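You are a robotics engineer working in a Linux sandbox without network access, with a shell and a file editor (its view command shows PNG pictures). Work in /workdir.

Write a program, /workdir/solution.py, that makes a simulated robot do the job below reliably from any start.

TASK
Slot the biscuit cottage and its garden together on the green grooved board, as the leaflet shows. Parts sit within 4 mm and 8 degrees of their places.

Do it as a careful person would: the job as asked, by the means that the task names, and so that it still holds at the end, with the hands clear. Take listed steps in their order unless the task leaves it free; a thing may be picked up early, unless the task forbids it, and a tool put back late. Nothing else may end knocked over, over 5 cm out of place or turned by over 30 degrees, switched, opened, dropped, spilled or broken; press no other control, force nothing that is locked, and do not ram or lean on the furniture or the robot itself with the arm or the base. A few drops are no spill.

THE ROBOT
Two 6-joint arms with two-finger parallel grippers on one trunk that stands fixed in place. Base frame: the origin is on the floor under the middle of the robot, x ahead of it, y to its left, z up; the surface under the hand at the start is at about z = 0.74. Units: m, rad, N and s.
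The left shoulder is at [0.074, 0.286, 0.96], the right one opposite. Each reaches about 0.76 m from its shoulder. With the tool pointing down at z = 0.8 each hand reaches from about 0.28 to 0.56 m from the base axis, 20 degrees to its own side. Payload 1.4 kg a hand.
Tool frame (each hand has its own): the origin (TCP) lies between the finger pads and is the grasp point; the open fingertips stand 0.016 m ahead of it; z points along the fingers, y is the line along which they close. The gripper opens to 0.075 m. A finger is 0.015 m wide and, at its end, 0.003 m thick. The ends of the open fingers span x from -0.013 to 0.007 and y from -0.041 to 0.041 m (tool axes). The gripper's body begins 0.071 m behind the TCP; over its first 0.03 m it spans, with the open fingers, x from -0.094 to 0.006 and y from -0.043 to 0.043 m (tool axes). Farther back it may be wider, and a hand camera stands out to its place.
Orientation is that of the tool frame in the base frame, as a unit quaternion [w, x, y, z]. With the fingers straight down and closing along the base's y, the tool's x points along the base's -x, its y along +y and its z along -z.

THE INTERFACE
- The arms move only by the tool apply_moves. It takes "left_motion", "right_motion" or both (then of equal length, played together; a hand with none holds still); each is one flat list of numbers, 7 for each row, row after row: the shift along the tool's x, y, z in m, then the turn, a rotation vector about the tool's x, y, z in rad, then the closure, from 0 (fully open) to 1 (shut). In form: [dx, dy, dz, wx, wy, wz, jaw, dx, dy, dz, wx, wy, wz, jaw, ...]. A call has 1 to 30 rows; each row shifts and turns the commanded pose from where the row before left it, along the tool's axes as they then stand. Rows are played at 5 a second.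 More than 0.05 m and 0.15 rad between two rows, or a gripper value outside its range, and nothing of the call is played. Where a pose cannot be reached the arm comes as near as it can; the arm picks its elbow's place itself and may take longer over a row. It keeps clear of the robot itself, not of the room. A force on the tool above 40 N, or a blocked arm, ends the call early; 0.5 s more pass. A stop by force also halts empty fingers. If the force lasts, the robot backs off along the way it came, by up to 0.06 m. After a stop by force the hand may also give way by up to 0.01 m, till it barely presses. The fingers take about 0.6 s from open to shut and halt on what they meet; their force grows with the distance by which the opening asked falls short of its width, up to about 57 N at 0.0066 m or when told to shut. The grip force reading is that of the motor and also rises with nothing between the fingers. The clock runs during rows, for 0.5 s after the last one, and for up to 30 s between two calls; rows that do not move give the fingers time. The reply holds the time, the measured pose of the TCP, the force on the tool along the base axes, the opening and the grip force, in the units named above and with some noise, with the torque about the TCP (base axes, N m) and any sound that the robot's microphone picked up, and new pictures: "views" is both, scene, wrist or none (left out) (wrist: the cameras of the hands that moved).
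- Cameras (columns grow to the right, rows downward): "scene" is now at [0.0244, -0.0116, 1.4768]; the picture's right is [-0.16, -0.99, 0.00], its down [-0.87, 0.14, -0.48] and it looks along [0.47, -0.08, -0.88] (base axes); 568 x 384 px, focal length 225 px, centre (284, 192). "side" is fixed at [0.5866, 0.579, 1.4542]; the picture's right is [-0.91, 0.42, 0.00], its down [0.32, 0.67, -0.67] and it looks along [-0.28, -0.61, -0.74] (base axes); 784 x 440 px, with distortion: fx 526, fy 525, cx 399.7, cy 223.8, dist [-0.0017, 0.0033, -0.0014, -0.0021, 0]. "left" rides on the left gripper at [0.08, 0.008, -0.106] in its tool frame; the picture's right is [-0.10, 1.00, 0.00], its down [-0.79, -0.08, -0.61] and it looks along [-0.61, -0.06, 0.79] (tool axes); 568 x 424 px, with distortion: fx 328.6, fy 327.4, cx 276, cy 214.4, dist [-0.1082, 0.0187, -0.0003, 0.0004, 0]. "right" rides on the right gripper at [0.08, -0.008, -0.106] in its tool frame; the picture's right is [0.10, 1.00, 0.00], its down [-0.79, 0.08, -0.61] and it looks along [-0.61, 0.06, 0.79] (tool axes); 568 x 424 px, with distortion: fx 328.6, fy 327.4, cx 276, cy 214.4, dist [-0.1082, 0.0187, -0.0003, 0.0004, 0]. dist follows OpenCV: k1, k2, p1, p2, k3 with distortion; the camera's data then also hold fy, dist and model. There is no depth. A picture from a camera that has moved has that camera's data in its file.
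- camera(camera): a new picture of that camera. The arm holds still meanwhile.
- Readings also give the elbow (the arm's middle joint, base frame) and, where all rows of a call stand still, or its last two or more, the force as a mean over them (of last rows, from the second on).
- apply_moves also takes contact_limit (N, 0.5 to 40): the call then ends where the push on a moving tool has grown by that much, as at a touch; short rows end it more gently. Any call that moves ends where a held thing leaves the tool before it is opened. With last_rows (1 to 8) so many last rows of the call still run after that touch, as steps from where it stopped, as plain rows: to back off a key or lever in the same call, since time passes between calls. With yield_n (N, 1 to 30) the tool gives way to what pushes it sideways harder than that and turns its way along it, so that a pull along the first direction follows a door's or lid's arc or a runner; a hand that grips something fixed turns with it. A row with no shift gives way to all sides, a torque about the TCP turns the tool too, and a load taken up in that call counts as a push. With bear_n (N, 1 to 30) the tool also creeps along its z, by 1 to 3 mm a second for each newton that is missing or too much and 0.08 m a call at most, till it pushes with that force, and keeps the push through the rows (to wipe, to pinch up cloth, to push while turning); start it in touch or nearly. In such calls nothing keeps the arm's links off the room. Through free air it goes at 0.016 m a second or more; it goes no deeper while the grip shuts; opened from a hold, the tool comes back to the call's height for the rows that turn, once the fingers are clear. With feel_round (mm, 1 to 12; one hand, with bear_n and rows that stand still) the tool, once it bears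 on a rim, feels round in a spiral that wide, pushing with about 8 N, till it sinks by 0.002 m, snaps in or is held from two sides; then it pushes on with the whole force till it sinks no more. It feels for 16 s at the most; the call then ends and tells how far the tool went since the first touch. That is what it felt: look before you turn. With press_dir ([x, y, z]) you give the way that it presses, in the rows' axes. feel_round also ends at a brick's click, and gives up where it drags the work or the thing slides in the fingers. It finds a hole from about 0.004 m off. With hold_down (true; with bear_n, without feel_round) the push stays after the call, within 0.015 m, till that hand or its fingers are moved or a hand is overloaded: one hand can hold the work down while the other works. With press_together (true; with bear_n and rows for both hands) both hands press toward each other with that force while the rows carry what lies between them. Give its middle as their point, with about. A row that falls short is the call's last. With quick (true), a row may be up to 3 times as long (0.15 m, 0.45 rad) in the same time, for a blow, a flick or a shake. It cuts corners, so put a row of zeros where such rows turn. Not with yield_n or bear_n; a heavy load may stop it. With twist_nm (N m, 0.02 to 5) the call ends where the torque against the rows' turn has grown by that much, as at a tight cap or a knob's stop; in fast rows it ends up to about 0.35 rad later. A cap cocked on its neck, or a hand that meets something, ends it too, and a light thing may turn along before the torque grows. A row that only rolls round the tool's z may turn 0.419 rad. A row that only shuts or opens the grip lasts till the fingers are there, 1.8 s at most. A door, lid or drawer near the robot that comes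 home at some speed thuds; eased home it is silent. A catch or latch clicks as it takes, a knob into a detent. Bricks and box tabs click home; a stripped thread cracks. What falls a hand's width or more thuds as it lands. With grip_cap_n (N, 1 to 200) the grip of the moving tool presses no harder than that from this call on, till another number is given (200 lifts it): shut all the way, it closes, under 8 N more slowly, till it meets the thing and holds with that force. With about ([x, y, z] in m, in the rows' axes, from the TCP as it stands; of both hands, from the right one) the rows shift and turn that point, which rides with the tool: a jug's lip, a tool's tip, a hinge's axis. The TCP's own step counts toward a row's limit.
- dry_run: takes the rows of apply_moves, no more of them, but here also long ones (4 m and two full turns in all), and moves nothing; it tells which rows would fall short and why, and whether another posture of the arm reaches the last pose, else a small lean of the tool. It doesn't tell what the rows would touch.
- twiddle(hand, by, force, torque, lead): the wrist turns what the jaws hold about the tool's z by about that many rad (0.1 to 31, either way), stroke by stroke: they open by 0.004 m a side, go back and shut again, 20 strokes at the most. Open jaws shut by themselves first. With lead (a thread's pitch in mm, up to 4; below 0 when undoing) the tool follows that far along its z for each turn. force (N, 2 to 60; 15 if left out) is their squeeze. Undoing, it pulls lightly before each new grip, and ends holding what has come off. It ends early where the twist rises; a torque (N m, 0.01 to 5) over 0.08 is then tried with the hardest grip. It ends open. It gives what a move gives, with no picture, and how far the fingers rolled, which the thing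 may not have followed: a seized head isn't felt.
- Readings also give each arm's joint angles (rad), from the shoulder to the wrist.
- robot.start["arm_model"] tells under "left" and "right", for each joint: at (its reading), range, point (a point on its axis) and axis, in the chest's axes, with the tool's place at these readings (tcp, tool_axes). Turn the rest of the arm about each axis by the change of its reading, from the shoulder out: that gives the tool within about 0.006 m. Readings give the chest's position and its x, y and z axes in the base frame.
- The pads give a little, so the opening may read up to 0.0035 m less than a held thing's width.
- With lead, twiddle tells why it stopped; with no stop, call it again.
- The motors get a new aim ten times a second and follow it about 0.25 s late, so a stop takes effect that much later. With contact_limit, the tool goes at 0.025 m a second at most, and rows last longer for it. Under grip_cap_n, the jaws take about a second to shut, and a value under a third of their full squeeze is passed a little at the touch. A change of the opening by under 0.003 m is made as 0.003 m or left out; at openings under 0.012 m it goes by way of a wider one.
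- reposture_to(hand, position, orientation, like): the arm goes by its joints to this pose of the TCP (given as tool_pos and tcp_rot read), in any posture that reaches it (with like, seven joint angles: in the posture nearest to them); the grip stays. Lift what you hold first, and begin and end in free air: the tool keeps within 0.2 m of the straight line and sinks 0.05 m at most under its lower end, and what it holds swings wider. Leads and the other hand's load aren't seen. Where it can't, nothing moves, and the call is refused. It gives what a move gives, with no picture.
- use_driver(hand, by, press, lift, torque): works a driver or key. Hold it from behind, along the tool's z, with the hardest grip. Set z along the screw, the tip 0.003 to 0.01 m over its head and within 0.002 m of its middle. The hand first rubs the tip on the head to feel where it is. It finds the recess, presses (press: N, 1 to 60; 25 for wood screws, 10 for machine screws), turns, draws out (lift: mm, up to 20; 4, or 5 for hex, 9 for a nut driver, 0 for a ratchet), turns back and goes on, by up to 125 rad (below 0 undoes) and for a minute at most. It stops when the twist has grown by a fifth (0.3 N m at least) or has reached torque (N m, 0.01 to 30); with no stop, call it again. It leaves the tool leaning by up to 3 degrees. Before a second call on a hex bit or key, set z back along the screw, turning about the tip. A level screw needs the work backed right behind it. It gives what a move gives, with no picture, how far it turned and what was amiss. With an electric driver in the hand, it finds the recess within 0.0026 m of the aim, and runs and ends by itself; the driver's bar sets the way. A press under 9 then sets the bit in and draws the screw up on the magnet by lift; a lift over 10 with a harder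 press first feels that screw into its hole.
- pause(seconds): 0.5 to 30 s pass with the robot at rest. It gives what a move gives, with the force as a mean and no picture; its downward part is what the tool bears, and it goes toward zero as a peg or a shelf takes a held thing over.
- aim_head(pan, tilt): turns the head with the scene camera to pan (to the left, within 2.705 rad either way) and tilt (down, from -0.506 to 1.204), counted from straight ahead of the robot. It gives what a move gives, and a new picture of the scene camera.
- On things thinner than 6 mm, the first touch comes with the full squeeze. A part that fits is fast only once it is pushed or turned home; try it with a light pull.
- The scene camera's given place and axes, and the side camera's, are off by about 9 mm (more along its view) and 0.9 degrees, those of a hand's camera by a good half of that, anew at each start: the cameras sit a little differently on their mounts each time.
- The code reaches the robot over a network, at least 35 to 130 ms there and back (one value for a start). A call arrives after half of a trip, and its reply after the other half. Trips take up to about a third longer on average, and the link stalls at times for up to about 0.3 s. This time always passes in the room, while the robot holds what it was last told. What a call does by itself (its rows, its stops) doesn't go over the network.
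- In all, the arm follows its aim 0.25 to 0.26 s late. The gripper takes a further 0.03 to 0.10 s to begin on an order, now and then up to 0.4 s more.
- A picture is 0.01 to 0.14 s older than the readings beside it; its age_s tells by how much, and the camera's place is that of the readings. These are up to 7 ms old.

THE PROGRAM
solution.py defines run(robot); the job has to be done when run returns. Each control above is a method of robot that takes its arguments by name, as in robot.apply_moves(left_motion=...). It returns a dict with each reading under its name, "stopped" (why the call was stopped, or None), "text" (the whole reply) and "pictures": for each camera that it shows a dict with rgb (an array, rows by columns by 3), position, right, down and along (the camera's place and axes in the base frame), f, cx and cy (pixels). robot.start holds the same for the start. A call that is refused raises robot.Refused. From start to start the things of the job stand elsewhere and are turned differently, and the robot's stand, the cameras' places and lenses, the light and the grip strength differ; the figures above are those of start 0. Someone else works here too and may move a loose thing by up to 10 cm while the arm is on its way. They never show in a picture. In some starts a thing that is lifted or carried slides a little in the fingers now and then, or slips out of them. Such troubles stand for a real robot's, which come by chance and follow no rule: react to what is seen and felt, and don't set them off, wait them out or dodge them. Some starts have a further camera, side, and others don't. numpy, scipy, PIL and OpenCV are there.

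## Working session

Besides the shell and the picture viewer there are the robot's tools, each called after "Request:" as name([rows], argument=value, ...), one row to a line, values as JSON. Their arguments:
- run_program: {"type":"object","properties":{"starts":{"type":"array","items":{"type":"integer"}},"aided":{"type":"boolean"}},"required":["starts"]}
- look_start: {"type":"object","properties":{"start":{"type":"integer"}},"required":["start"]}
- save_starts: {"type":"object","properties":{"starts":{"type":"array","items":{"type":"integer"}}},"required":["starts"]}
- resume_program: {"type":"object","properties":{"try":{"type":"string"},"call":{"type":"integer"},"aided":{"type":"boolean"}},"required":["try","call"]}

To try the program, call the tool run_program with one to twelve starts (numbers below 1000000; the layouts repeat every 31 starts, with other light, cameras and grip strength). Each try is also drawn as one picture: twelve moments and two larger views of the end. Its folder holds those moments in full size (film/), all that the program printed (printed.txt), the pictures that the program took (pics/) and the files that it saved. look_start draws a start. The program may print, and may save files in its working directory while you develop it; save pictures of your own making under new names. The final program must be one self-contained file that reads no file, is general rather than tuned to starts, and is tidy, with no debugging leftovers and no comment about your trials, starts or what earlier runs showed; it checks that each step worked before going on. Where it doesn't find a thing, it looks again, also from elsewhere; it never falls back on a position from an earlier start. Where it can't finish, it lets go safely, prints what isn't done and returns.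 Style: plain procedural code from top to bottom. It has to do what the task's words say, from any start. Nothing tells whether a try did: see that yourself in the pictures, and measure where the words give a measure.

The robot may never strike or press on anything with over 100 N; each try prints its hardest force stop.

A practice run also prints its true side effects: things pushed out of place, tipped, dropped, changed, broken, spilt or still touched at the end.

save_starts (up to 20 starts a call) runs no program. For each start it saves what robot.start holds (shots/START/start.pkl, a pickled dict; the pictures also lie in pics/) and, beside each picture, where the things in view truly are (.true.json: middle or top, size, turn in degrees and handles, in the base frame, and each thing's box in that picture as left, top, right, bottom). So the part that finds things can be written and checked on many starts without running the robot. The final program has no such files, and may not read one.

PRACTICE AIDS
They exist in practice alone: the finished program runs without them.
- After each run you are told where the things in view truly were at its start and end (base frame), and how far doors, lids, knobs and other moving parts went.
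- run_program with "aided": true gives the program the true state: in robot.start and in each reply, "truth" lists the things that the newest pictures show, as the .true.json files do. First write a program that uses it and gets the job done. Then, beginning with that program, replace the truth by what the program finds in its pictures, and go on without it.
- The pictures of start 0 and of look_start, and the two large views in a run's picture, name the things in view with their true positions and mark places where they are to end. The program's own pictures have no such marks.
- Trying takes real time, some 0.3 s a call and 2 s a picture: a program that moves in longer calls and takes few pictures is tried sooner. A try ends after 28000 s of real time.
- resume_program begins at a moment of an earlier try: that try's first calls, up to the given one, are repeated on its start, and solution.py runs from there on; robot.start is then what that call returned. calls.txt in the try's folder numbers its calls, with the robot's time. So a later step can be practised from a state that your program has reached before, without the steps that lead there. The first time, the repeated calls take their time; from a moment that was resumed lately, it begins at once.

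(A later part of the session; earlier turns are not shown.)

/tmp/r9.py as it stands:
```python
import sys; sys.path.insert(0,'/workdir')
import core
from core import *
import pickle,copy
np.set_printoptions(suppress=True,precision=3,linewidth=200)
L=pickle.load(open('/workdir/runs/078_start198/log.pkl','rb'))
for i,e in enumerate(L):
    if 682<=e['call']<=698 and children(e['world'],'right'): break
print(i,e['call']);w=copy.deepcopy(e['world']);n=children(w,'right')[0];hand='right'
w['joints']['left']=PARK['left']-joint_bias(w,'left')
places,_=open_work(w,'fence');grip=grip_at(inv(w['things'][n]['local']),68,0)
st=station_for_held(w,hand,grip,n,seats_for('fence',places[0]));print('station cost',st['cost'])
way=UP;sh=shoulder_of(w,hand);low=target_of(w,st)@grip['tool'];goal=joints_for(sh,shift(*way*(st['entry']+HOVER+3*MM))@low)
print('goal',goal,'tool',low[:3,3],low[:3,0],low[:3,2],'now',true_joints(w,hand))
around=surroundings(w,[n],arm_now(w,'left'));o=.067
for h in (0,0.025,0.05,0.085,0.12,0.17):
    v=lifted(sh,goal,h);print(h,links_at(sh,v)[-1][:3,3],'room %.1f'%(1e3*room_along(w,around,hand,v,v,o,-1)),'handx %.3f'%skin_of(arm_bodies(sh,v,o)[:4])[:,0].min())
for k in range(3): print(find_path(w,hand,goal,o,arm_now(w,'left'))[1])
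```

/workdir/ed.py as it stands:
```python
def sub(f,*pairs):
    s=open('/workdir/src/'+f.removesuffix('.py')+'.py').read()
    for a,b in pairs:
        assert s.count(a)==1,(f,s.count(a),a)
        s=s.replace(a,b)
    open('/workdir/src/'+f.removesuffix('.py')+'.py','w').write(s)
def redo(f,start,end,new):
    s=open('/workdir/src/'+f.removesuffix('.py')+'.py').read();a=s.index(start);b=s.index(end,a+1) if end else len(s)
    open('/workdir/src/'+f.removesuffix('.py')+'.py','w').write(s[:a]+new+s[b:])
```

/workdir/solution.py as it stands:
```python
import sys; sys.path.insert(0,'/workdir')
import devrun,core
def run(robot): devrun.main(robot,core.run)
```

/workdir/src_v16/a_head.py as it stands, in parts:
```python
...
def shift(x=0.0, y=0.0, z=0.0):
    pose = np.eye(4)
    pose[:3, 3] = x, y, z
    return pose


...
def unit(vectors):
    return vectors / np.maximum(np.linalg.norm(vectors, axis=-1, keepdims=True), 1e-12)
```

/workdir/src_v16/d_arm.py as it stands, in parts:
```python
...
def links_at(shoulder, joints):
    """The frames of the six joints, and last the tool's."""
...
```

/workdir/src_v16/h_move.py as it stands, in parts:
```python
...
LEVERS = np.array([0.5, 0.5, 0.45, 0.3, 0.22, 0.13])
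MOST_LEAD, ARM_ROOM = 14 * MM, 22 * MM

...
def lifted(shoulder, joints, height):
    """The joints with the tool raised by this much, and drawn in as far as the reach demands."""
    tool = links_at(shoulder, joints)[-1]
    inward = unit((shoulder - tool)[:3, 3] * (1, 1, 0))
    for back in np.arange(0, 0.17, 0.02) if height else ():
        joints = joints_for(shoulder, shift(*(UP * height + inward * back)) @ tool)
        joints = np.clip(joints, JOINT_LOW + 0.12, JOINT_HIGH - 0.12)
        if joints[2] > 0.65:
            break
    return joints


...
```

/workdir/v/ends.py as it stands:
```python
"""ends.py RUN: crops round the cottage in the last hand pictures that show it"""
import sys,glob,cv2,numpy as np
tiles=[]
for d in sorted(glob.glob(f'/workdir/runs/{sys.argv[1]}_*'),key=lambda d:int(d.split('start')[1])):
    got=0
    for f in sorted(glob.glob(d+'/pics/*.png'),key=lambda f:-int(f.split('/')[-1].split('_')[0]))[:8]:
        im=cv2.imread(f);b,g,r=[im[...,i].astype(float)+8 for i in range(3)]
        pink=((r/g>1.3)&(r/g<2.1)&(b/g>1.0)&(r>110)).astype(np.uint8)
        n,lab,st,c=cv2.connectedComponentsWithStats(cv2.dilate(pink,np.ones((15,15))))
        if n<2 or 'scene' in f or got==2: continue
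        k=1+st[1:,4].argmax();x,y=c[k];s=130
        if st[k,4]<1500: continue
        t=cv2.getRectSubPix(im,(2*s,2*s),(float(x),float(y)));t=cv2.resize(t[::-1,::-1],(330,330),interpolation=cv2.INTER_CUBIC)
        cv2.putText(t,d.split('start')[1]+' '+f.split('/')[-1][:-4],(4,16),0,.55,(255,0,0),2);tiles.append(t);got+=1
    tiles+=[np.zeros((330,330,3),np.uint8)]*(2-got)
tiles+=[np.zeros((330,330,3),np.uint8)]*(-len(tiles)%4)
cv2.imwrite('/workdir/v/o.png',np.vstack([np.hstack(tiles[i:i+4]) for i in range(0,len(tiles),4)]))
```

```bash
cd /workdir && python3 - <<'EOF'
from ed import *
sub('h_move',
('''    """The joints with the tool raised by this much, and drawn in as far as the reach demands."""
    tool = links_at(shoulder, joints)[-1]
''','''    """The joints with the tool raised by this much, and drawn in as far as the reach demands.

    High up it also edges toward the table's middle, and so away from the wall and the robot."""
    tool = links_at(shoulder, joints)[-1]
    tool = shift(*unit((TABLE_MIDDLE - tool[:3, 3]) * (1, 1, 0)) * 12 * MM * (height > 0.1)) @ tool
'''),
('''MOST_LEAD, ARM_ROOM''','''TABLE_MIDDLE = np.array([0.45, 0, TABLE_Z])
MOST_LEAD, ARM_ROOM'''))
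EOF
python3 /tmp/r9.py | tail -6; cat fakerun.py | head -50
```

```text
0.085 [ 0.209 -0.044  0.888] room 4.8 handx 0.120
0.12 [ 0.221 -0.042  0.923] room 16.6 handx 0.132
0.17 [ 0.221 -0.042  0.973] room 16.8 handx 0.132
0.016602140095489534
0.016602140095489534
0.016602140095489534
"""control-flow test with a perfect kinematic robot: fakerun.py SEED [layouts]"""
import os;os.environ['OMP_NUM_THREADS']='1';os.environ['OPENBLAS_NUM_THREADS']='1'
from devw import *
import time,sys,json,core,glob,copy,traceback
from multiprocessing import Pool
OUT=[]
class Kin:
    class Refused(Exception): pass
    def __init__(s,st):
        s.start=st;s.r={k:v for k,v in st.items() if k!='pictures'};s.P={h:read_pose(st,h) for h in HANDS};s.held={h:0 for h in HANDS};s.n=0
    def apply_moves(s,**a):
        s.n+=1
        if s.n>1500: raise RuntimeError('too many calls')
        r=dict(s.r,stopped=None,text='')
        for h in HANDS:
            if h+'_motion' in a:
                for row in np.reshape(a[h+'_motion'],(-1,7)):
                    assert np.linalg.norm(row[:3])<=.05 and np.linalg.norm(row[3:6])<=.15,row
                    s.P[h]=s.P[h]@from_six(row[:6])
                o=(1-row[6])*.075
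                if o>s.held[h]: s.held[h]=0
                r[h+'_grip_width']=max(o,s.held[h]);r[h+'_gripper_force']=10*bool(s.held[h])
                x,y,z,w=Rotation.from_matrix(s.P[h][:3,:3]).as_quat();r[h+'_tcp_rot']=[w,x,y,z];r[h+'_tool_pos']=s.P[h][:3,3].copy()
        s.r=r;return r
_sq=core.squeeze
def squeeze(w,h,g,k): w['robot'].held[h]=g['width'];_sq(w,h,g,k)
core.squeeze=squeeze
core.look=lambda w,c:{}
core.track=lambda w,v,n,s=():.8
def wrap(name,after):
    g=getattr(core,name)
    def h(*a,**k):
        r=g(*a,**k);after(r,*a,**k);return r
    setattr(core,name,h)
wrap('travel',lambda r,w,h,g,*a:r or g is not PARK[h] or OUT.append('NOPARK '+h[0]))
for k in GRIPS:
    for g in GRIPS[k]: g['cost']+=float(os.environ.get('FACE',0))*(g['width']<.012)
def _took(r,w,p):
    face=p['grip']['width']<.012;k=w['things'][p['pick']['name']]['kind'];via=not any(np.allclose(p['place']['local'],q) for q in PLACES[k])
    if not r or p['cost']>2 or face or via: OUT.append('%s%s%s %s %.1f'%('FACE '*face,'via '*via,'' if r else '!',k,p['cost']))
wrap('take',_took)
wrap('set_in',lambda r,w,h,g,n,s:r or OUT.append('set! '+n))
wrap('rake',lambda r,w,n,a,d:OUT.append('rake%s %s %d'%('' if r else '!',n,d*1e3)))
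core.seek=lambda w,n:OUT.append('seek '+n) or True
def world_of(s,seed):
    st=start(s);w=true_world(st,truth(s),Kin(st));lay=json.load(open('/workdir/layout.json'))[str(s)];w['wall']=lay['wall'];w['leaflet']=lay['leaflet'];rng=np.random.default_rng(s+seed*100)
    for h in HANDS:
        cov=w['cov'];ix=np.r_[w['slots'][h+' error'],w['slots'][h+' shoulder']];e=rng.multivariate_normal(np.zeros(12),cov[np.ix_(ix,ix)])*.8
        w['bias'][h+' error']=e[:6];w['things'][h+' shoulder']['local']=w['things'][h+' shoulder']['local']@from_six(e[6:])
    for i,(x,y) in enumerate(lay['gum']): put(w,f'gumdrop {i+1}','gumdrop',None,shift(x,max(y,lay['wall']+.014),.74),on_table(1,1))
```

```bash
cd /workdir && cp -r src src_v17 && tail -22 fakerun.py | cut -c1-220 && (nohup python3 fakerun.py 7 > /tmp/fake7.txt 2>&1; echo done >> /tmp/fake7.txt); cat /tmp/fake7.txt | cut -c1-170
```

```text
    for _ in range(200):
        a,d=rng.uniform(0,6.283),rng.uniform(.04,.1);w['things'][name]['local']=shift(d*np.cos(a),d*np.sin(a))@home@turn(z=rng.uniform(-.3,.3))
        k=skin_of(bodies_of(w,g))[::3]
        if T.query(k)[0].min()>.006 and k[:,0].min()>.17 and k[:,1].min()>w['wall']+.004 and all(is_free(w,p-(0,.075*('roof' in name),0)) for p in k[::20]) and (d*np.sin(a)>float(os.environ.get('LEFT',-1))):
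            OUT.append('MOVED %s %s'%(name,np.round(pose_of(w,name)[:2,3]*1e3).astype(int)));mark_room(w);return
    w['things'][name]['local']=home
def one(s):
    seed=int(sys.argv[1]);w,rng=world_of(int(s),seed);OUT.clear();t0=time.process_time();b=pose_of(w,'board').copy()
    try:
        park_both(w)
        for name in rng.choice(os.environ.get('MOVE','board,board,gumdrop 1,gumdrop 2,gumdrop 1,gumdrop 2,roof 1,roof 2').split(','),int(os.environ.get('N',2)),replace=False): disturb(w,rng,str(name))
        for kind in ORDER:
            if not build(w,kind):
                OUT.append(kind+' ******');pickle.dump({k:v for k,v in w.items() if k!='robot'},open(f'/tmp/fail_{seed}_{s}.pkl','wb'));break
        else: return_board(w);review(w)
        clear_hands(w)
        if np.linalg.norm(w['drawn'])>.05: OUT.append('drawn %d'%(np.linalg.norm(w['drawn'])*1e3))
    except Exception: OUT.append(traceback.format_exc())
    o=[x for i,x in enumerate(OUT) if i==0 or x!=OUT[i-1]]
    return '%s %.2f %4d '%(s,b[0,3],np.degrees(np.arctan2(b[1,0],b[0,0])))+'|'.join(o if len(o)<16 else o[:12]+['...']+o[-3:])+' %ds'%(time.process_time()-t0)
if __name__=='__main__':
    for l in Pool(2).imap_unordered(one,sys.argv[2:] or list(map(str,range(31)))): print(l,flush=True)
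Still running in the background as job /tmp/bash_jobs.1000/df13f1baed0f (pid 22738).
```

```bash
cd /workdir; cut -c1-170 /tmp/fake7.txt | tail -80; ls; cat mk.sh
```

```text
1 0.42    5 MOVED gumdrop 1 [ 303 -228]|MOVED gumdrop 2 [ 293 -276]|FACE  fence 2.3|FACE  fence 1.6 75s
0 0.32   93 MOVED gumdrop 1 [ 257 -254]|MOVED gumdrop 2 [ 280 -346]|FACE  gable 1.0|rake board 40|rake roof 2 80 106s
2 0.42  -94 MOVED board [380  -4]|MOVED board [469 -11]|FACE  fence 1.6 69s
4 0.52  -91 MOVED board [598 -41]|MOVED roof 2 [368 285]|rake board 80|FACE  fence 1.6|rake board 60 55s
5 0.37  -86 MOVED gumdrop 2 [ 196 -131]|MOVED board [416  29]|rake roof 2 80|FACE  fence 1.6 66s
6 0.39   95 MOVED gumdrop 2 [ 356 -396]|MOVED gumdrop 1 [ 633 -245]| gable 2.3 48s
7 0.47  -86 MOVED board [543 -58]|MOVED gumdrop 2 [263  81]|rake board 40|FACE  fence 1.6 55s
8 0.49  -90 MOVED gumdrop 1 [ 324 -466]|MOVED roof 2 [300 195] 42s
3 0.36  -13 MOVED gumdrop 2 [ 207 -406]|MOVED gumdrop 1 [ 418 -414]|rake roof 2 80|via  gumdrop 1.9|via  gumdrop 2.1|rake board 80|FACE  fence 2.3|rake board 59 348s
10 0.49  -84 MOVED gumdrop 1 [343  68]|MOVED board [548 -11]|FACE  pointed tree 3.3|FACE  fence 1.6 57s
9 0.45    7 MOVED gumdrop 2 [ 384 -324]|MOVED gumdrop 1 [ 318 -156]|rake board 40|FACE  fence 1.6 115s
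11 0.51  -96 MOVED roof 1 [406 259]|MOVED gumdrop 2 [ 521 -452]|rake board 40|FACE  fence 1.6 69s
__pycache__
armcal.pkl
armcal.py
armcal2.py
boardba.py
boardfit.py
brief.py
core.py
core_old.py
dev2.py
dev3.py
devlib.py
devrun.py
devw.py
dr.sh
e1.py
e2.py
ed.py
fake.py
fakerun.py
fallback1.py
fallback2.py
final_v15.py
fing0.py
kin.py
kinfit.py
layout.json
lib0.py
mk.sh
mkdrop.py
pics
pl.sh
plantest.py
rackba.py
reach0.py
rect0.py
rect1.py
res.py
runs
shots
sm.sh
sol_dev.py
sol_drop.py
solution.py
src
src_old
src_v1
src_v10
src_v11
src_v12
src_v13
src_v14
src_v15
src_v16
src_v17
src_v2
src_v3
src_v4
src_v5
src_v6
src_v7
src_v8
src_v9
start0
t.py
t2.py
top.py
v
#!/bin/bash
# builds the self-contained solution.py
python3 - <<'PY'
import glob
parts=[open(f).read().strip('\n') for f in sorted(glob.glob('/workdir/src/*.py'))]
open('/workdir/solution.py','w').write('\n\n\n'.join(parts)+'\n')
PY
python3 -m pyflakes /workdir/solution.py 2>/dev/null; python3 -c "import ast;ast.parse(open('/workdir/solution.py').read())" && wc /workdir/solution.py
```

```bash
cd /workdir; for i in $(seq 1 56); do if tail -1 /tmp/fake7.txt | grep -q done; then break; fi; sleep 10; done; cut -c1-200 /tmp/fake7.txt | tail -22
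```

```text
1 0.42    5 MOVED gumdrop 1 [ 303 -228]|MOVED gumdrop 2 [ 293 -276]|FACE  fence 2.3|FACE  fence 1.6 75s
0 0.32   93 MOVED gumdrop 1 [ 257 -254]|MOVED gumdrop 2 [ 280 -346]|FACE  gable 1.0|rake board 40|rake roof 2 80 106s
2 0.42  -94 MOVED board [380  -4]|MOVED board [469 -11]|FACE  fence 1.6 69s
4 0.52  -91 MOVED board [598 -41]|MOVED roof 2 [368 285]|rake board 80|FACE  fence 1.6|rake board 60 55s
5 0.37  -86 MOVED gumdrop 2 [ 196 -131]|MOVED board [416  29]|rake roof 2 80|FACE  fence 1.6 66s
6 0.39   95 MOVED gumdrop 2 [ 356 -396]|MOVED gumdrop 1 [ 633 -245]| gable 2.3 48s
7 0.47  -86 MOVED board [543 -58]|MOVED gumdrop 2 [263  81]|rake board 40|FACE  fence 1.6 55s
8 0.49  -90 MOVED gumdrop 1 [ 324 -466]|MOVED roof 2 [300 195] 42s
3 0.36  -13 MOVED gumdrop 2 [ 207 -406]|MOVED gumdrop 1 [ 418 -414]|rake roof 2 80|via  gumdrop 1.9|via  gumdrop 2.1|rake board 80|FACE  fence 2.3|rake board 59 348s
10 0.49  -84 MOVED gumdrop 1 [343  68]|MOVED board [548 -11]|FACE  pointed tree 3.3|FACE  fence 1.6 57s
9 0.45    7 MOVED gumdrop 2 [ 384 -324]|MOVED gumdrop 1 [ 318 -156]|rake board 40|FACE  fence 1.6 115s
11 0.51  -96 MOVED roof 1 [406 259]|MOVED gumdrop 2 [ 521 -452]|rake board 40|FACE  fence 1.6 69s
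13 0.46  -98 MOVED gumdrop 1 [ 279 -400]|MOVED board [482 -17]|FACE  fence 1.8 59s
12 0.38 -169 MOVED gumdrop 1 [ 195 -328]|MOVED gumdrop 2 [ 488 -448]|rake board 40|FACE  fence 1.2 123s
14 0.46  -98 MOVED roof 2 [337 260]|MOVED roof 1 [419 257]|rake roof 1 50|FACE  fence 1.6 75s
15 0.37  -88 MOVED gumdrop 1 [ 189 -416]|MOVED gumdrop 1 [ 218 -369]|rake roof 2 80|FACE  toadstool 2.1|FACE  gate 1.0|FACE  fence 1.2 88s
16 0.47  -89 MOVED board [532  27]|MOVED gumdrop 1 [ 276 -328]|rake board 40|FACE  fence 1.9 71s
17 0.48  -92 MOVED roof 2 [389 223]|MOVED board [435  15]| roof 2.2 59s
19 0.42  171 MOVED gumdrop 2 [ 191 -199]|MOVED gumdrop 1 [ 289 -331]|rake board 40|FACE  fence 1.6 104s
18 0.52    4 MOVED gumdrop 2 [ 296 -288]|MOVED gumdrop 2 [ 272 -322]|rake board 80| roof 2.3|FACE  fence 3.5|FACE  fence 1.6|rake board 60 123s
20 0.45  -91 MOVED roof 1 [301 253]|MOVED board [424  -3]|FACE  fence 1.8 72s
22 0.41  -88 MOVED roof 2 [248 241]|MOVED roof 1 [309 324]|rake gumdrop 1 110|FACE  gate 1.0|FACE  fence 1.2 122s
```

```bash
cd /workdir; for i in $(seq 1 56); do if tail -1 /tmp/fake7.txt | grep -q done; then break; fi; sleep 10; done; cut -c1-200 /tmp/fake7.txt | tail -11; ./mk.sh
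```

```text
22 0.41  -88 MOVED roof 2 [248 241]|MOVED roof 1 [309 324]|rake gumdrop 1 110|FACE  gate 1.0|FACE  fence 1.2 122s
23 0.46  100 MOVED gumdrop 2 [ 184 -289]|MOVED board [ 454 -109]|FACE  fence 1.4 56s
21 0.38  -95 MOVED board [421 -20]|MOVED gumdrop 2 [251   6]|rake roof 2 80| toadstool 2.7|rake gumdrop 1 70|via  gumdrop 2.0|FACE  fence 1.2 291s
24 0.39   -4 MOVED gumdrop 2 [ 227 -287]|MOVED roof 1 [367 161]|FACE  fence 1.6 69s
25 0.44  178 MOVED gumdrop 2 [ 472 -462]|MOVED roof 2 [275 179]|FACE  wall 2.6|rake board 80| roof 2.8|via  gumdrop 2.8|rake board 59 122s
27 0.41    3 MOVED roof 1 [379 190]|MOVED gumdrop 2 [ 278 -460]|FACE  fence 1.6 51s
26 0.41 -163 MOVED gumdrop 1 [ 421 -417]|MOVED gumdrop 1 [ 377 -414]| roof 2.3|via  toadstool 2.2|rake gumdrop 1 70|rake board 40|FACE  fence 1.9|FACE  fence 1.6 169s
28 0.34  -94 MOVED gumdrop 2 [ 272 -299]|MOVED gumdrop 1 [ 688 -486]|rake roof 2 80|FACE  toadstool 2.1|FACE  gate 1.0|FACE  fence 1.2 83s
30 0.48  -91 MOVED board [554 -22]|MOVED board [533 -62]|rake board 40|FACE  fence 1.6 54s
29 0.49  -89 MOVED roof 1 [346 288]|MOVED gumdrop 2 [ 315 -222]|rake gumdrop 1 40|via  gumdrop 3.8|FACE  fence 1.6 207s
done
  2246  14867 114446 /workdir/solution.py
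```

Request:
run_program(starts=[238,228,229,243,213,214,215,216,217,218], aided=false)

```text
start 238: the program ran to its end; ended at 1233 s after 630 calls; force stops 0; side effects: none; picture: runs/079_start238/film.png
truly, at the start (base frame, m): grooved board middle [0.379, -0.068, 0.747], turned -95.0 degrees; wall biscuit middle [0.439, 0.207, 0.778], turned -89.0 degrees; wall biscuit middle [0.397, 0.207, 0.778], turned -89.0 degrees; gable biscuit middle [0.523, 0.209, 0.807], turned -89.0 degrees; gable biscuit middle [0.481, 0.208, 0.807], turned -89.0 degrees; cleft tree biscuit middle [0.385, -0.386, 0.784], turned -93.0 degrees; pointed tree biscuit middle [0.434, -0.297, 0.793], turned -93.0 degrees; frog biscuit middle [0.389, -0.295, 0.775], turned -93.0 degrees; toadstool biscuit middle [0.34, -0.384, 0.772], turned -93.0 degrees; fence biscuit middle [0.295, -0.382, 0.767], turned -93.0 degrees; fence biscuit middle [0.299, -0.29, 0.767], turned -93.0 degrees; fence biscuit middle [0.25, -0.38, 0.767], turned -93.0 degrees; fence biscuit middle [0.254, -0.288, 0.767], turned -93.0 degrees; gate biscuit middle [0.344, -0.292, 0.771], turned -93.0 degrees; roof biscuit middle [0.308, 0.2, 0.744], turned -87.0 degrees; roof biscuit middle [0.213, 0.204, 0.744], turned -86.0 degrees
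truly, at the end (base frame, m): grooved board middle [0.38, -0.068, 0.747], turned -95.0 degrees; wall biscuit middle [0.422, 0.009, 0.775], turned 175.0 degrees; wall biscuit middle [0.416, -0.062, 0.775], turned 175.0 degrees; gable biscuit middle [0.453, -0.029, 0.804], turned -95.0 degrees; gable biscuit middle [0.383, -0.024, 0.804], turned -95.0 degrees; cleft tree biscuit middle [0.428, -0.154, 0.781], turned -95.0 degrees; pointed tree biscuit middle [0.428, -0.154, 0.79], turned -4.0 degrees; frog biscuit middle [0.339, -0.128, 0.772], turned -95.0 degrees; toadstool biscuit middle [0.333, 0.02, 0.769], turned 85.0 degrees; fence biscuit middle [0.294, 0.012, 0.764], turned 86.0 degrees; fence biscuit middle [0.35, 0.067, 0.764], turned -5.0 degrees; fence biscuit middle [0.282, -0.133, 0.764], turned -95.0 degrees; fence biscuit middle [0.329, -0.196, 0.764], turned -5.0 degrees; gate biscuit middle [0.288, -0.061, 0.768], turned 85.0 degrees; roof biscuit middle [0.416, -0.064, 0.825], turned 176.0 degrees; roof biscuit middle [0.422, 0.011, 0.824], turned 176.0 degrees

start 228: the program ran to its end; ended at 1190 s after 673 calls; force stops 0; side effects: none; picture: runs/079_start228/film.png
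truly, at the start (base frame, m): grooved board middle [0.507, -0.049, 0.747], turned -96.0 degrees; wall biscuit middle [0.547, 0.207, 0.778], turned -84.0 degrees; wall biscuit middle [0.505, 0.203, 0.778], turned -84.0 degrees; gable biscuit middle [0.63, 0.216, 0.807], turned -84.0 degrees; gable biscuit middle [0.588, 0.212, 0.807], turned -84.0 degrees; cleft tree biscuit middle [0.538, -0.384, 0.784], turned -90.0 degrees; pointed tree biscuit middle [0.583, -0.292, 0.793], turned -90.0 degrees; frog biscuit middle [0.538, -0.292, 0.775], turned -90.0 degrees; toadstool biscuit middle [0.493, -0.384, 0.772], turned -90.0 degrees; fence biscuit middle [0.448, -0.383, 0.767], turned -90.0 degrees; fence biscuit middle [0.448, -0.291, 0.767], turned -90.0 degrees; fence biscuit middle [0.403, -0.383, 0.767], turned -90.0 degrees; fence biscuit middle [0.403, -0.291, 0.767], turned -90.0 degrees; gate biscuit middle [0.493, -0.292, 0.771], turned -90.0 degrees; roof biscuit middle [0.419, 0.197, 0.744], turned -75.0 degrees; roof biscuit middle [0.312, 0.12, 0.744], turned -78.0 degrees
truly, at the end (base frame, m): grooved board middle [0.473, -0.045, 0.747], turned -95.0 degrees; wall biscuit middle [0.516, 0.032, 0.775], turned 175.0 degrees; wall biscuit middle [0.509, -0.039, 0.775], turned 175.0 degrees; gable biscuit middle [0.478, 0.0, 0.804], turned -95.0 degrees; gable biscuit middle [0.548, -0.007, 0.804], turned -96.0 degrees; cleft tree biscuit middle [0.52, -0.131, 0.781], turned -95.0 degrees; pointed tree biscuit middle [0.52, -0.131, 0.79], turned -5.0 degrees; frog biscuit middle [0.433, -0.103, 0.772], turned -96.0 degrees; toadstool biscuit middle [0.429, 0.045, 0.769], turned -95.0 degrees; fence biscuit middle [0.446, 0.091, 0.764], turned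 -5.0 degrees; fence biscuit middle [0.42, -0.172, 0.764], turned -5.0 degrees; fence biscuit middle [0.375, -0.107, 0.764], turned -96.0 degrees; fence biscuit middle [0.389, 0.036, 0.764], turned -95.0 degrees; gate biscuit middle [0.382, -0.035, 0.768], turned -95.0 degrees; roof biscuit middle [0.517, 0.034, 0.824], turned -6.0 degrees; roof biscuit middle [0.509, -0.041, 0.824], turned 174.0 degrees

start 229: the program ran to its end; ended at 1353 s after 719 calls; force stops 0; side effects: none; picture: runs/079_start229/film.png
truly, at the start (base frame, m): grooved board middle [0.383, -0.037, 0.747], turned -169.0 degrees; wall biscuit middle [0.478, 0.223, 0.778], turned -89.0 degrees; wall biscuit middle [0.436, 0.222, 0.778], turned -89.0 degrees; gable biscuit middle [0.562, 0.224, 0.807], turned -89.0 degrees; gable biscuit middle [0.52, 0.223, 0.807], turned -89.0 degrees; cleft tree biscuit middle [0.492, -0.357, 0.784], turned -85.0 degrees; pointed tree biscuit middle [0.529, -0.261, 0.793], turned -85.0 degrees; frog biscuit middle [0.484, -0.265, 0.775], turned -85.0 degrees; toadstool biscuit middle [0.448, -0.361, 0.772], turned -85.0 degrees; fence biscuit middle [0.403, -0.365, 0.767], turned -85.0 degrees; fence biscuit middle [0.394, -0.273, 0.767], turned -85.0 degrees; fence biscuit middle [0.358, -0.369, 0.767], turned -85.0 degrees; fence biscuit middle [0.35, -0.277, 0.767], turned -85.0 degrees; gate biscuit middle [0.439, -0.269, 0.771], turned -85.0 degrees; roof biscuit middle [0.359, 0.231, 0.744], turned -82.0 degrees; roof biscuit middle [0.256, 0.208, 0.744], turned -82.0 degrees
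truly, at the end (base frame, m): grooved board middle [0.349, -0.044, 0.747], turned -167.0 degrees; wall biscuit middle [0.365, -0.077, 0.775], turned -77.0 degrees; wall biscuit middle [0.436, -0.061, 0.775], turned -77.0 degrees; gable biscuit middle [0.408, -0.103, 0.804], turned -167.0 degrees; gable biscuit middle [0.392, -0.035, 0.804], turned -167.0 degrees; cleft tree biscuit middle [0.281, -0.116, 0.781], turned -167.0 degrees; pointed tree biscuit middle [0.281, -0.115, 0.79], turned -77.0 degrees; frog biscuit middle [0.28, -0.024, 0.772], turned 13.0 degrees; toadstool biscuit middle [0.42, 0.027, 0.769], turned 13.0 degrees; fence biscuit middle [0.211, -0.034, 0.764], turned -77.0 degrees; fence biscuit middle [0.258, 0.03, 0.764], turned 13.0 degrees; fence biscuit middle [0.469, 0.025, 0.764], turned -77.0 degrees; fence biscuit middle [0.398, 0.061, 0.764], turned 13.0 degrees; gate biscuit middle [0.329, 0.046, 0.768], turned 13.0 degrees; roof biscuit middle [0.363, -0.078, 0.824], turned -77.0 degrees; roof biscuit middle [0.437, -0.061, 0.825], turned -77.0 degrees

start 243: the program ran to its end; ended at 1527 s after 768 calls; force stops 0; side effects: none; picture: runs/079_start243/film.png
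truly, at the start (base frame, m): grooved board middle [0.408, 0.004, 0.747], turned -163.0 degrees; wall biscuit middle [0.492, 0.274, 0.778], turned -79.0 degrees; wall biscuit middle [0.451, 0.266, 0.778], turned -79.0 degrees; gable biscuit middle [0.574, 0.29, 0.807], turned -79.0 degrees; gable biscuit middle [0.533, 0.282, 0.807], turned -79.0 degrees; cleft tree biscuit middle [0.519, -0.347, 0.784], turned -90.0 degrees; pointed tree biscuit middle [0.563, -0.255, 0.793], turned -90.0 degrees; frog biscuit middle [0.518, -0.255, 0.775], turned -90.0 degrees; toadstool biscuit middle [0.474, -0.347, 0.772], turned -90.0 degrees; fence biscuit middle [0.429, -0.347, 0.767], turned -90.0 degrees; fence biscuit middle [0.428, -0.255, 0.767], turned -90.0 degrees; fence biscuit middle [0.384, -0.348, 0.767], turned -90.0 degrees; fence biscuit middle [0.383, -0.256, 0.767], turned -90.0 degrees; gate biscuit middle [0.473, -0.255, 0.771], turned -90.0 degrees; roof biscuit middle [0.365, 0.245, 0.744], turned -93.0 degrees; roof biscuit middle [0.286, 0.233, 0.744], turned -91.0 degrees
truly, at the end (base frame, m): grooved board middle [0.318, -0.043, 0.747], turned -151.0 degrees; wall biscuit middle [0.343, -0.069, 0.775], turned -61.0 degrees; wall biscuit middle [0.405, -0.034, 0.775], turned -61.0 degrees; gable biscuit middle [0.391, -0.083, 0.804], turned -151.0 degrees; gable biscuit middle [0.357, -0.022, 0.804], turned -151.0 degrees; cleft tree biscuit middle [0.273, -0.131, 0.781], turned -151.0 degrees; pointed tree biscuit middle [0.273, -0.13, 0.79], turned -60.0 degrees; frog biscuit middle [0.246, -0.043, 0.772], turned 29.0 degrees; toadstool biscuit middle [0.366, 0.045, 0.769], turned 30.0 degrees; fence biscuit middle [0.183, -0.073, 0.764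], turned -61.0 degrees; fence biscuit middle [0.336, 0.073, 0.764], turned 29.0 degrees; fence biscuit middle [0.414, 0.056, 0.764], turned -61.0 degrees; fence biscuit middle [0.21, 0.002, 0.764], turned 29.0 degrees; gate biscuit middle [0.273, 0.037, 0.768], turned 29.0 degrees; roof biscuit middle [0.407, -0.033, 0.824], turned -61.0 degrees; roof biscuit middle [0.341, -0.071, 0.824], turned -61.0 degrees

start 213: the program ran to its end; ended at 1070 s after 587 calls; force stops 0; side effects: none; picture: runs/079_start213/film.png
truly, at the start (base frame, m): grooved board middle [0.407, -0.077, 0.747], turned 3.0 degrees; wall biscuit middle [0.494, 0.154, 0.778], turned -89.0 degrees; wall biscuit middle [0.452, 0.153, 0.778], turned -89.0 degrees; gable biscuit middle [0.578, 0.155, 0.807], turned -89.0 degrees; gable biscuit middle [0.536, 0.155, 0.807], turned -89.0 degrees; cleft tree biscuit middle [0.535, -0.413, 0.784], turned -79.0 degrees; pointed tree biscuit middle [0.563, -0.315, 0.793], turned -79.0 degrees; frog biscuit middle [0.518, -0.323, 0.775], turned -79.0 degrees; toadstool biscuit middle [0.491, -0.421, 0.772], turned -79.0 degrees; fence biscuit middle [0.447, -0.43, 0.767], turned -79.0 degrees; fence biscuit middle [0.43, -0.339, 0.767], turned -79.0 degrees; fence biscuit middle [0.403, -0.438, 0.767], turned -79.0 degrees; fence biscuit middle [0.386, -0.348, 0.767], turned -79.0 degrees; gate biscuit middle [0.474, -0.331, 0.771], turned -79.0 degrees; roof biscuit middle [0.375, 0.148, 0.744], turned -92.0 degrees; roof biscuit middle [0.257, 0.111, 0.744], turned -94.0 degrees
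truly, at the end (base frame, m): grooved board middle [0.408, -0.078, 0.747], turned 3.0 degrees; wall biscuit middle [0.326, -0.048, 0.775], turned -87.0 degrees; wall biscuit middle [0.398, -0.044, 0.775], turned -87.0 degrees; gable biscuit middle [0.36, -0.011, 0.804], turned -177.0 degrees; gable biscuit middle [0.364, -0.081, 0.804], turned -177.0 degrees; cleft tree biscuit middle [0.487, -0.019, 0.781], turned 3.0 degrees; pointed tree biscuit middle [0.487, -0.019, 0.79], turned -87.0 degrees; frog biscuit middle [0.473, -0.11, 0.772], turned 3.0 degrees; toadstool biscuit middle [0.326, -0.136, 0.769], turned 3.0 degrees; fence biscuit middle [0.279, -0.126, 0.764], turned 93.0 degrees; fence biscuit middle [0.342, -0.174, 0.764], turned -176.0 degrees; fence biscuit middle [0.486, -0.166, 0.764], turned -177.0 degrees; fence biscuit middle [0.542, -0.11, 0.764], turned -87.0 degrees; gate biscuit middle [0.413, -0.17, 0.768], turned -177.0 degrees; roof biscuit middle [0.4, -0.043, 0.824], turned -87.0 degrees; roof biscuit middle [0.324, -0.049, 0.824], turned -87.0 degrees

start 214: the program ran to its end; ended at 1186 s after 646 calls; force stops 0; side effects: none; picture: runs/079_start214/film.png
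truly, at the start (base frame, m): grooved board middle [0.339, -0.108, 0.747], turned -94.0 degrees; wall biscuit middle [0.425, 0.177, 0.778], turned -86.0 degrees; wall biscuit middle [0.383, 0.174, 0.778], turned -86.0 degrees; gable biscuit middle [0.508, 0.183, 0.807], turned -86.0 degrees; gable biscuit middle [0.467, 0.18, 0.807], turned -86.0 degrees; cleft tree biscuit middle [0.463, -0.428, 0.784], turned -87.0 degrees; pointed tree biscuit middle [0.504, -0.333, 0.793], turned -87.0 degrees; frog biscuit middle [0.459, -0.336, 0.775], turned -87.0 degrees; toadstool biscuit middle [0.418, -0.43, 0.772], turned -87.0 degrees; fence biscuit middle [0.373, -0.432, 0.767], turned -87.0 degrees; fence biscuit middle [0.369, -0.34, 0.767], turned -87.0 degrees; fence biscuit middle [0.328, -0.434, 0.767], turned -87.0 degrees; fence biscuit middle [0.324, -0.342, 0.767], turned -87.0 degrees; gate biscuit middle [0.414, -0.338, 0.771], turned -87.0 degrees; roof biscuit middle [0.312, 0.141, 0.744], turned -92.0 degrees; roof biscuit middle [0.213, 0.148, 0.744], turned -88.0 degrees
truly, at the end (base frame, m): grooved board middle [0.339, -0.108, 0.747], turned -94.0 degrees; wall biscuit middle [0.38, -0.03, 0.775], turned 176.0 degrees; wall biscuit middle [0.375, -0.102, 0.775], turned 176.0 degrees; gable biscuit middle [0.413, -0.068, 0.804], turned -94.0 degrees; gable biscuit middle [0.343, -0.063, 0.804], turned -94.0 degrees; cleft tree biscuit middle [0.387, -0.194, 0.781], turned -94.0 degrees; pointed tree biscuit middle [0.387, -0.194, 0.79], turned -4.0 degrees; frog biscuit middle [0.3, -0.167, 0.772], turned -95.0 degrees; toadstool biscuit middle [0.293, -0.019, 0.769], turned 86.0 degrees; fence biscuit middle [0.253, -0.03, 0.764], turned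 -95.0 degrees; fence biscuit middle [0.242, -0.173, 0.764], turned -95.0 degrees; fence biscuit middle [0.309, 0.026, 0.764], turned -5.0 degrees; fence biscuit middle [0.29, -0.237, 0.764], turned -4.0 degrees; gate biscuit middle [0.248, -0.101, 0.768], turned 85.0 degrees; roof biscuit middle [0.375, -0.103, 0.824], turned 176.0 degrees; roof biscuit middle [0.381, -0.028, 0.825], turned -4.0 degrees

start 215: the program ran to its end; ended at 1240 s after 721 calls; force stops 0; side effects: none; picture: runs/079_start215/film.png
truly, at the start (base frame, m): grooved board middle [0.489, -0.004, 0.747], turned -89.0 degrees; wall biscuit middle [0.523, 0.281, 0.778], turned -92.0 degrees; wall biscuit middle [0.481, 0.283, 0.778], turned -92.0 degrees; gable biscuit middle [0.607, 0.279, 0.807], turned -92.0 degrees; gable biscuit middle [0.565, 0.28, 0.807], turned -92.0 degrees; cleft tree biscuit middle [0.571, -0.318, 0.784], turned -89.0 degrees; pointed tree biscuit middle [0.613, -0.225, 0.793], turned -89.0 degrees; frog biscuit middle [0.568, -0.226, 0.775], turned -89.0 degrees; toadstool biscuit middle [0.526, -0.319, 0.772], turned -89.0 degrees; fence biscuit middle [0.481, -0.32, 0.767], turned -89.0 degrees; fence biscuit middle [0.478, -0.228, 0.767], turned -89.0 degrees; fence biscuit middle [0.436, -0.321, 0.767], turned -89.0 degrees; fence biscuit middle [0.433, -0.229, 0.767], turned -89.0 degrees; gate biscuit middle [0.523, -0.227, 0.771], turned -89.0 degrees; roof biscuit middle [0.412, 0.262, 0.744], turned -87.0 degrees; roof biscuit middle [0.321, 0.136, 0.744], turned -79.0 degrees
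truly, at the end (base frame, m): grooved board middle [0.488, -0.004, 0.747], turned -89.0 degrees; wall biscuit middle [0.522, 0.077, 0.775], turned -179.0 degrees; wall biscuit middle [0.524, 0.005, 0.775], turned -179.0 degrees; gable biscuit middle [0.488, 0.041, 0.804], turned -89.0 degrees; gable biscuit middle [0.558, 0.042, 0.804], turned -89.0 degrees; cleft tree biscuit middle [0.544, -0.085, 0.781], turned -89.0 degrees; pointed tree biscuit middle [0.545, -0.086, 0.79], turned -2.0 degrees; frog biscuit middle [0.454, -0.066, 0.772], turned -89.0 degrees; toadstool biscuit middle [0.434, 0.081, 0.769], turned -89.0 degrees; fence biscuit middle [0.446, 0.128, 0.764], turned 1.0 degrees; fence biscuit middle [0.398, -0.077, 0.764], turned -89.0 degrees; fence biscuit middle [0.451, -0.136, 0.764], turned -179.0 degrees; fence biscuit middle [0.395, 0.066, 0.764], turned -89.0 degrees; gate biscuit middle [0.396, -0.005, 0.768], turned -90.0 degrees; roof biscuit middle [0.523, 0.079, 0.824], turned -179.0 degrees; roof biscuit middle [0.524, 0.003, 0.824], turned -179.0 degrees

start 216: the program ran to its end; ended at 1078 s after 623 calls; force stops 0; side effects: none; picture: runs/079_start216/film.png
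truly, at the start (base frame, m): grooved board middle [0.479, -0.064, 0.747], turned -91.0 degrees; wall biscuit middle [0.578, 0.219, 0.778], turned -98.0 degrees; wall biscuit middle [0.536, 0.226, 0.778], turned -98.0 degrees; gable biscuit middle [0.661, 0.207, 0.807], turned -98.0 degrees; gable biscuit middle [0.62, 0.213, 0.807], turned -98.0 degrees; cleft tree biscuit middle [0.581, -0.38, 0.784], turned -93.0 degrees; pointed tree biscuit middle [0.631, -0.29, 0.793], turned -93.0 degrees; frog biscuit middle [0.586, -0.288, 0.775], turned -93.0 degrees; toadstool biscuit middle [0.536, -0.377, 0.772], turned -93.0 degrees; fence biscuit middle [0.491, -0.375, 0.767], turned -93.0 degrees; fence biscuit middle [0.496, -0.283, 0.767], turned -93.0 degrees; fence biscuit middle [0.446, -0.372, 0.767], turned -93.0 degrees; fence biscuit middle [0.451, -0.28, 0.767], turned -93.0 degrees; gate biscuit middle [0.541, -0.285, 0.771], turned -93.0 degrees; roof biscuit middle [0.455, 0.196, 0.744], turned -86.0 degrees; roof biscuit middle [0.369, 0.167, 0.744], turned -85.0 degrees
truly, at the end (base frame, m): grooved board middle [0.479, -0.066, 0.747], turned -91.0 degrees; wall biscuit middle [0.517, 0.014, 0.775], turned 179.0 degrees; wall biscuit middle [0.515, -0.058, 0.775], turned 179.0 degrees; gable biscuit middle [0.551, -0.023, 0.804], turned -91.0 degrees; gable biscuit middle [0.481, -0.021, 0.804], turned -91.0 degrees; cleft tree biscuit middle [0.533, -0.15, 0.781], turned -91.0 degrees; pointed tree biscuit middle [0.533, -0.149, 0.79], turned -1.0 degrees; frog biscuit middle [0.443, -0.127, 0.772], turned -92.0 degrees; toadstool biscuit middle [0.429, 0.021, 0.769], turned -91.0 degrees; fence biscuit middle [0.385, -0.136, 0.764], turned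 -92.0 degrees; fence biscuit middle [0.437, -0.197, 0.764], turned 179.0 degrees; fence biscuit middle [0.389, 0.009, 0.764], turned -91.0 degrees; fence biscuit middle [0.443, 0.067, 0.764], turned -1.0 degrees; gate biscuit middle [0.387, -0.064, 0.768], turned -92.0 degrees; roof biscuit middle [0.518, 0.016, 0.825], turned 178.0 degrees; roof biscuit middle [0.516, -0.06, 0.825], turned 178.0 degrees

start 217: the program ran to its end; ended at 1312 s after 759 calls; force stops 0; side effects: none; picture: runs/079_start217/film.png
truly, at the start (base frame, m): grooved board middle [0.317, 0.005, 0.747], turned 93.0 degrees; wall biscuit middle [0.442, 0.273, 0.778], turned -90.0 degrees; wall biscuit middle [0.4, 0.273, 0.778], turned -90.0 degrees; gable biscuit middle [0.526, 0.273, 0.807], turned -90.0 degrees; gable biscuit middle [0.484, 0.273, 0.807], turned -90.0 degrees; cleft tree biscuit middle [0.461, -0.335, 0.784], turned -102.0 degrees; pointed tree biscuit middle [0.524, -0.254, 0.793], turned -102.0 degrees; frog biscuit middle [0.48, -0.245, 0.775], turned -102.0 degrees; toadstool biscuit middle [0.417, -0.326, 0.772], turned -102.0 degrees; fence biscuit middle [0.373, -0.317, 0.767], turned -102.0 degrees; fence biscuit middle [0.392, -0.227, 0.767], turned -102.0 degrees; fence biscuit middle [0.329, -0.307, 0.767], turned -102.0 degrees; fence biscuit middle [0.348, -0.217, 0.767], turned -102.0 degrees; gate biscuit middle [0.436, -0.236, 0.771], turned -102.0 degrees; roof biscuit middle [0.319, 0.285, 0.744], turned -89.0 degrees; roof biscuit middle [0.225, 0.267, 0.744], turned -84.0 degrees
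truly, at the end (base frame, m): grooved board middle [0.32, 0.022, 0.747], turned 95.0 degrees; wall biscuit middle [0.287, 0.009, 0.775], turned -175.0 degrees; wall biscuit middle [0.293, -0.062, 0.775], turned -175.0 degrees; gable biscuit middle [0.255, -0.029, 0.804], turned -85.0 degrees; gable biscuit middle [0.325, -0.024, 0.804], turned -85.0 degrees; cleft tree biscuit middle [0.259, 0.099, 0.781], turned -85.0 degrees; pointed tree biscuit middle [0.259, 0.099, 0.79], turned 5.0 degrees; frog biscuit middle [0.35, 0.086, 0.772], turned -85.0 degrees; toadstool biscuit middle [0.38, -0.059, 0.769], turned -85.0 degrees; fence biscuit middle [0.418, -0.043, 0.764], turned -85.0 degrees; fence biscuit middle [0.371, -0.106, 0.764], turned -175.0 degrees; fence biscuit middle [0.406, 0.101, 0.764], turned -86.0 degrees; fence biscuit middle [0.349, 0.157, 0.764], turned 5.0 degrees; gate biscuit middle [0.412, 0.029, 0.768], turned -86.0 degrees; roof biscuit middle [0.293, -0.064, 0.824], turned -175.0 degrees; roof biscuit middle [0.286, 0.011, 0.824], turned -175.0 degrees

start 218: the program ran to its end; ended at 1309 s after 760 calls; force stops 0; side effects: none; picture: runs/079_start218/film.png
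truly, at the start (base frame, m): grooved board middle [0.421, 0.026, 0.747], turned 5.0 degrees; wall biscuit middle [0.493, 0.27, 0.778], turned -102.0 degrees; wall biscuit middle [0.452, 0.279, 0.778], turned -102.0 degrees; gable biscuit middle [0.575, 0.253, 0.807], turned -102.0 degrees; gable biscuit middle [0.534, 0.262, 0.807], turned -102.0 degrees; cleft tree biscuit middle [0.509, -0.353, 0.784], turned -93.0 degrees; pointed tree biscuit middle [0.558, -0.264, 0.793], turned -93.0 degrees; frog biscuit middle [0.513, -0.262, 0.775], turned -93.0 degrees; toadstool biscuit middle [0.464, -0.351, 0.772], turned -93.0 degrees; fence biscuit middle [0.419, -0.349, 0.767], turned -93.0 degrees; fence biscuit middle [0.423, -0.257, 0.767], turned -93.0 degrees; fence biscuit middle [0.374, -0.347, 0.767], turned -93.0 degrees; fence biscuit middle [0.378, -0.255, 0.767], turned -93.0 degrees; gate biscuit middle [0.468, -0.259, 0.771], turned -93.0 degrees; roof biscuit middle [0.359, 0.244, 0.744], turned -85.0 degrees; roof biscuit middle [0.263, 0.27, 0.744], turned -91.0 degrees
truly, at the end (base frame, m): grooved board middle [0.421, 0.027, 0.747], turned 5.0 degrees; wall biscuit middle [0.41, 0.06, 0.775], turned -85.0 degrees; wall biscuit middle [0.338, 0.054, 0.775], turned -85.0 degrees; gable biscuit middle [0.371, 0.092, 0.804], turned -175.0 degrees; gable biscuit middle [0.377, 0.022, 0.804], turned -175.0 degrees; cleft tree biscuit middle [0.499, 0.089, 0.781], turned 5.0 degrees; pointed tree biscuit middle [0.499, 0.089, 0.79], turned -85.0 degrees; frog biscuit middle [0.486, -0.003, 0.772], turned 5.0 degrees; toadstool biscuit middle [0.342, -0.034, 0.769], turned 5.0 degrees; fence biscuit middle [0.293, -0.025, 0.764], turned 95.0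 degrees; fence biscuit middle [0.501, -0.058, 0.764], turned -175.0 degrees; fence biscuit middle [0.358, -0.072, 0.764], turned -175.0 degrees; fence biscuit middle [0.556, -0.001, 0.764], turned -85.0 degrees; gate biscuit middle [0.429, -0.065, 0.768], turned -175.0 degrees; roof biscuit middle [0.412, 0.061, 0.824], turned -85.0 degrees; roof biscuit middle [0.336, 0.053, 0.824], turned 95.0 degrees
```

```bash
cd /workdir; for d in runs/079_*; do echo "== $d"; cut -c1-200 $d/printed.txt | tail -8; done; python3 v/ends.py 079
```

```text
== runs/079_start213
== runs/079_start214
== runs/079_start215
== runs/079_start216
== runs/079_start217
== runs/079_start218
== runs/079_start228
== runs/079_start229
== runs/079_start238
== runs/079_start243
```

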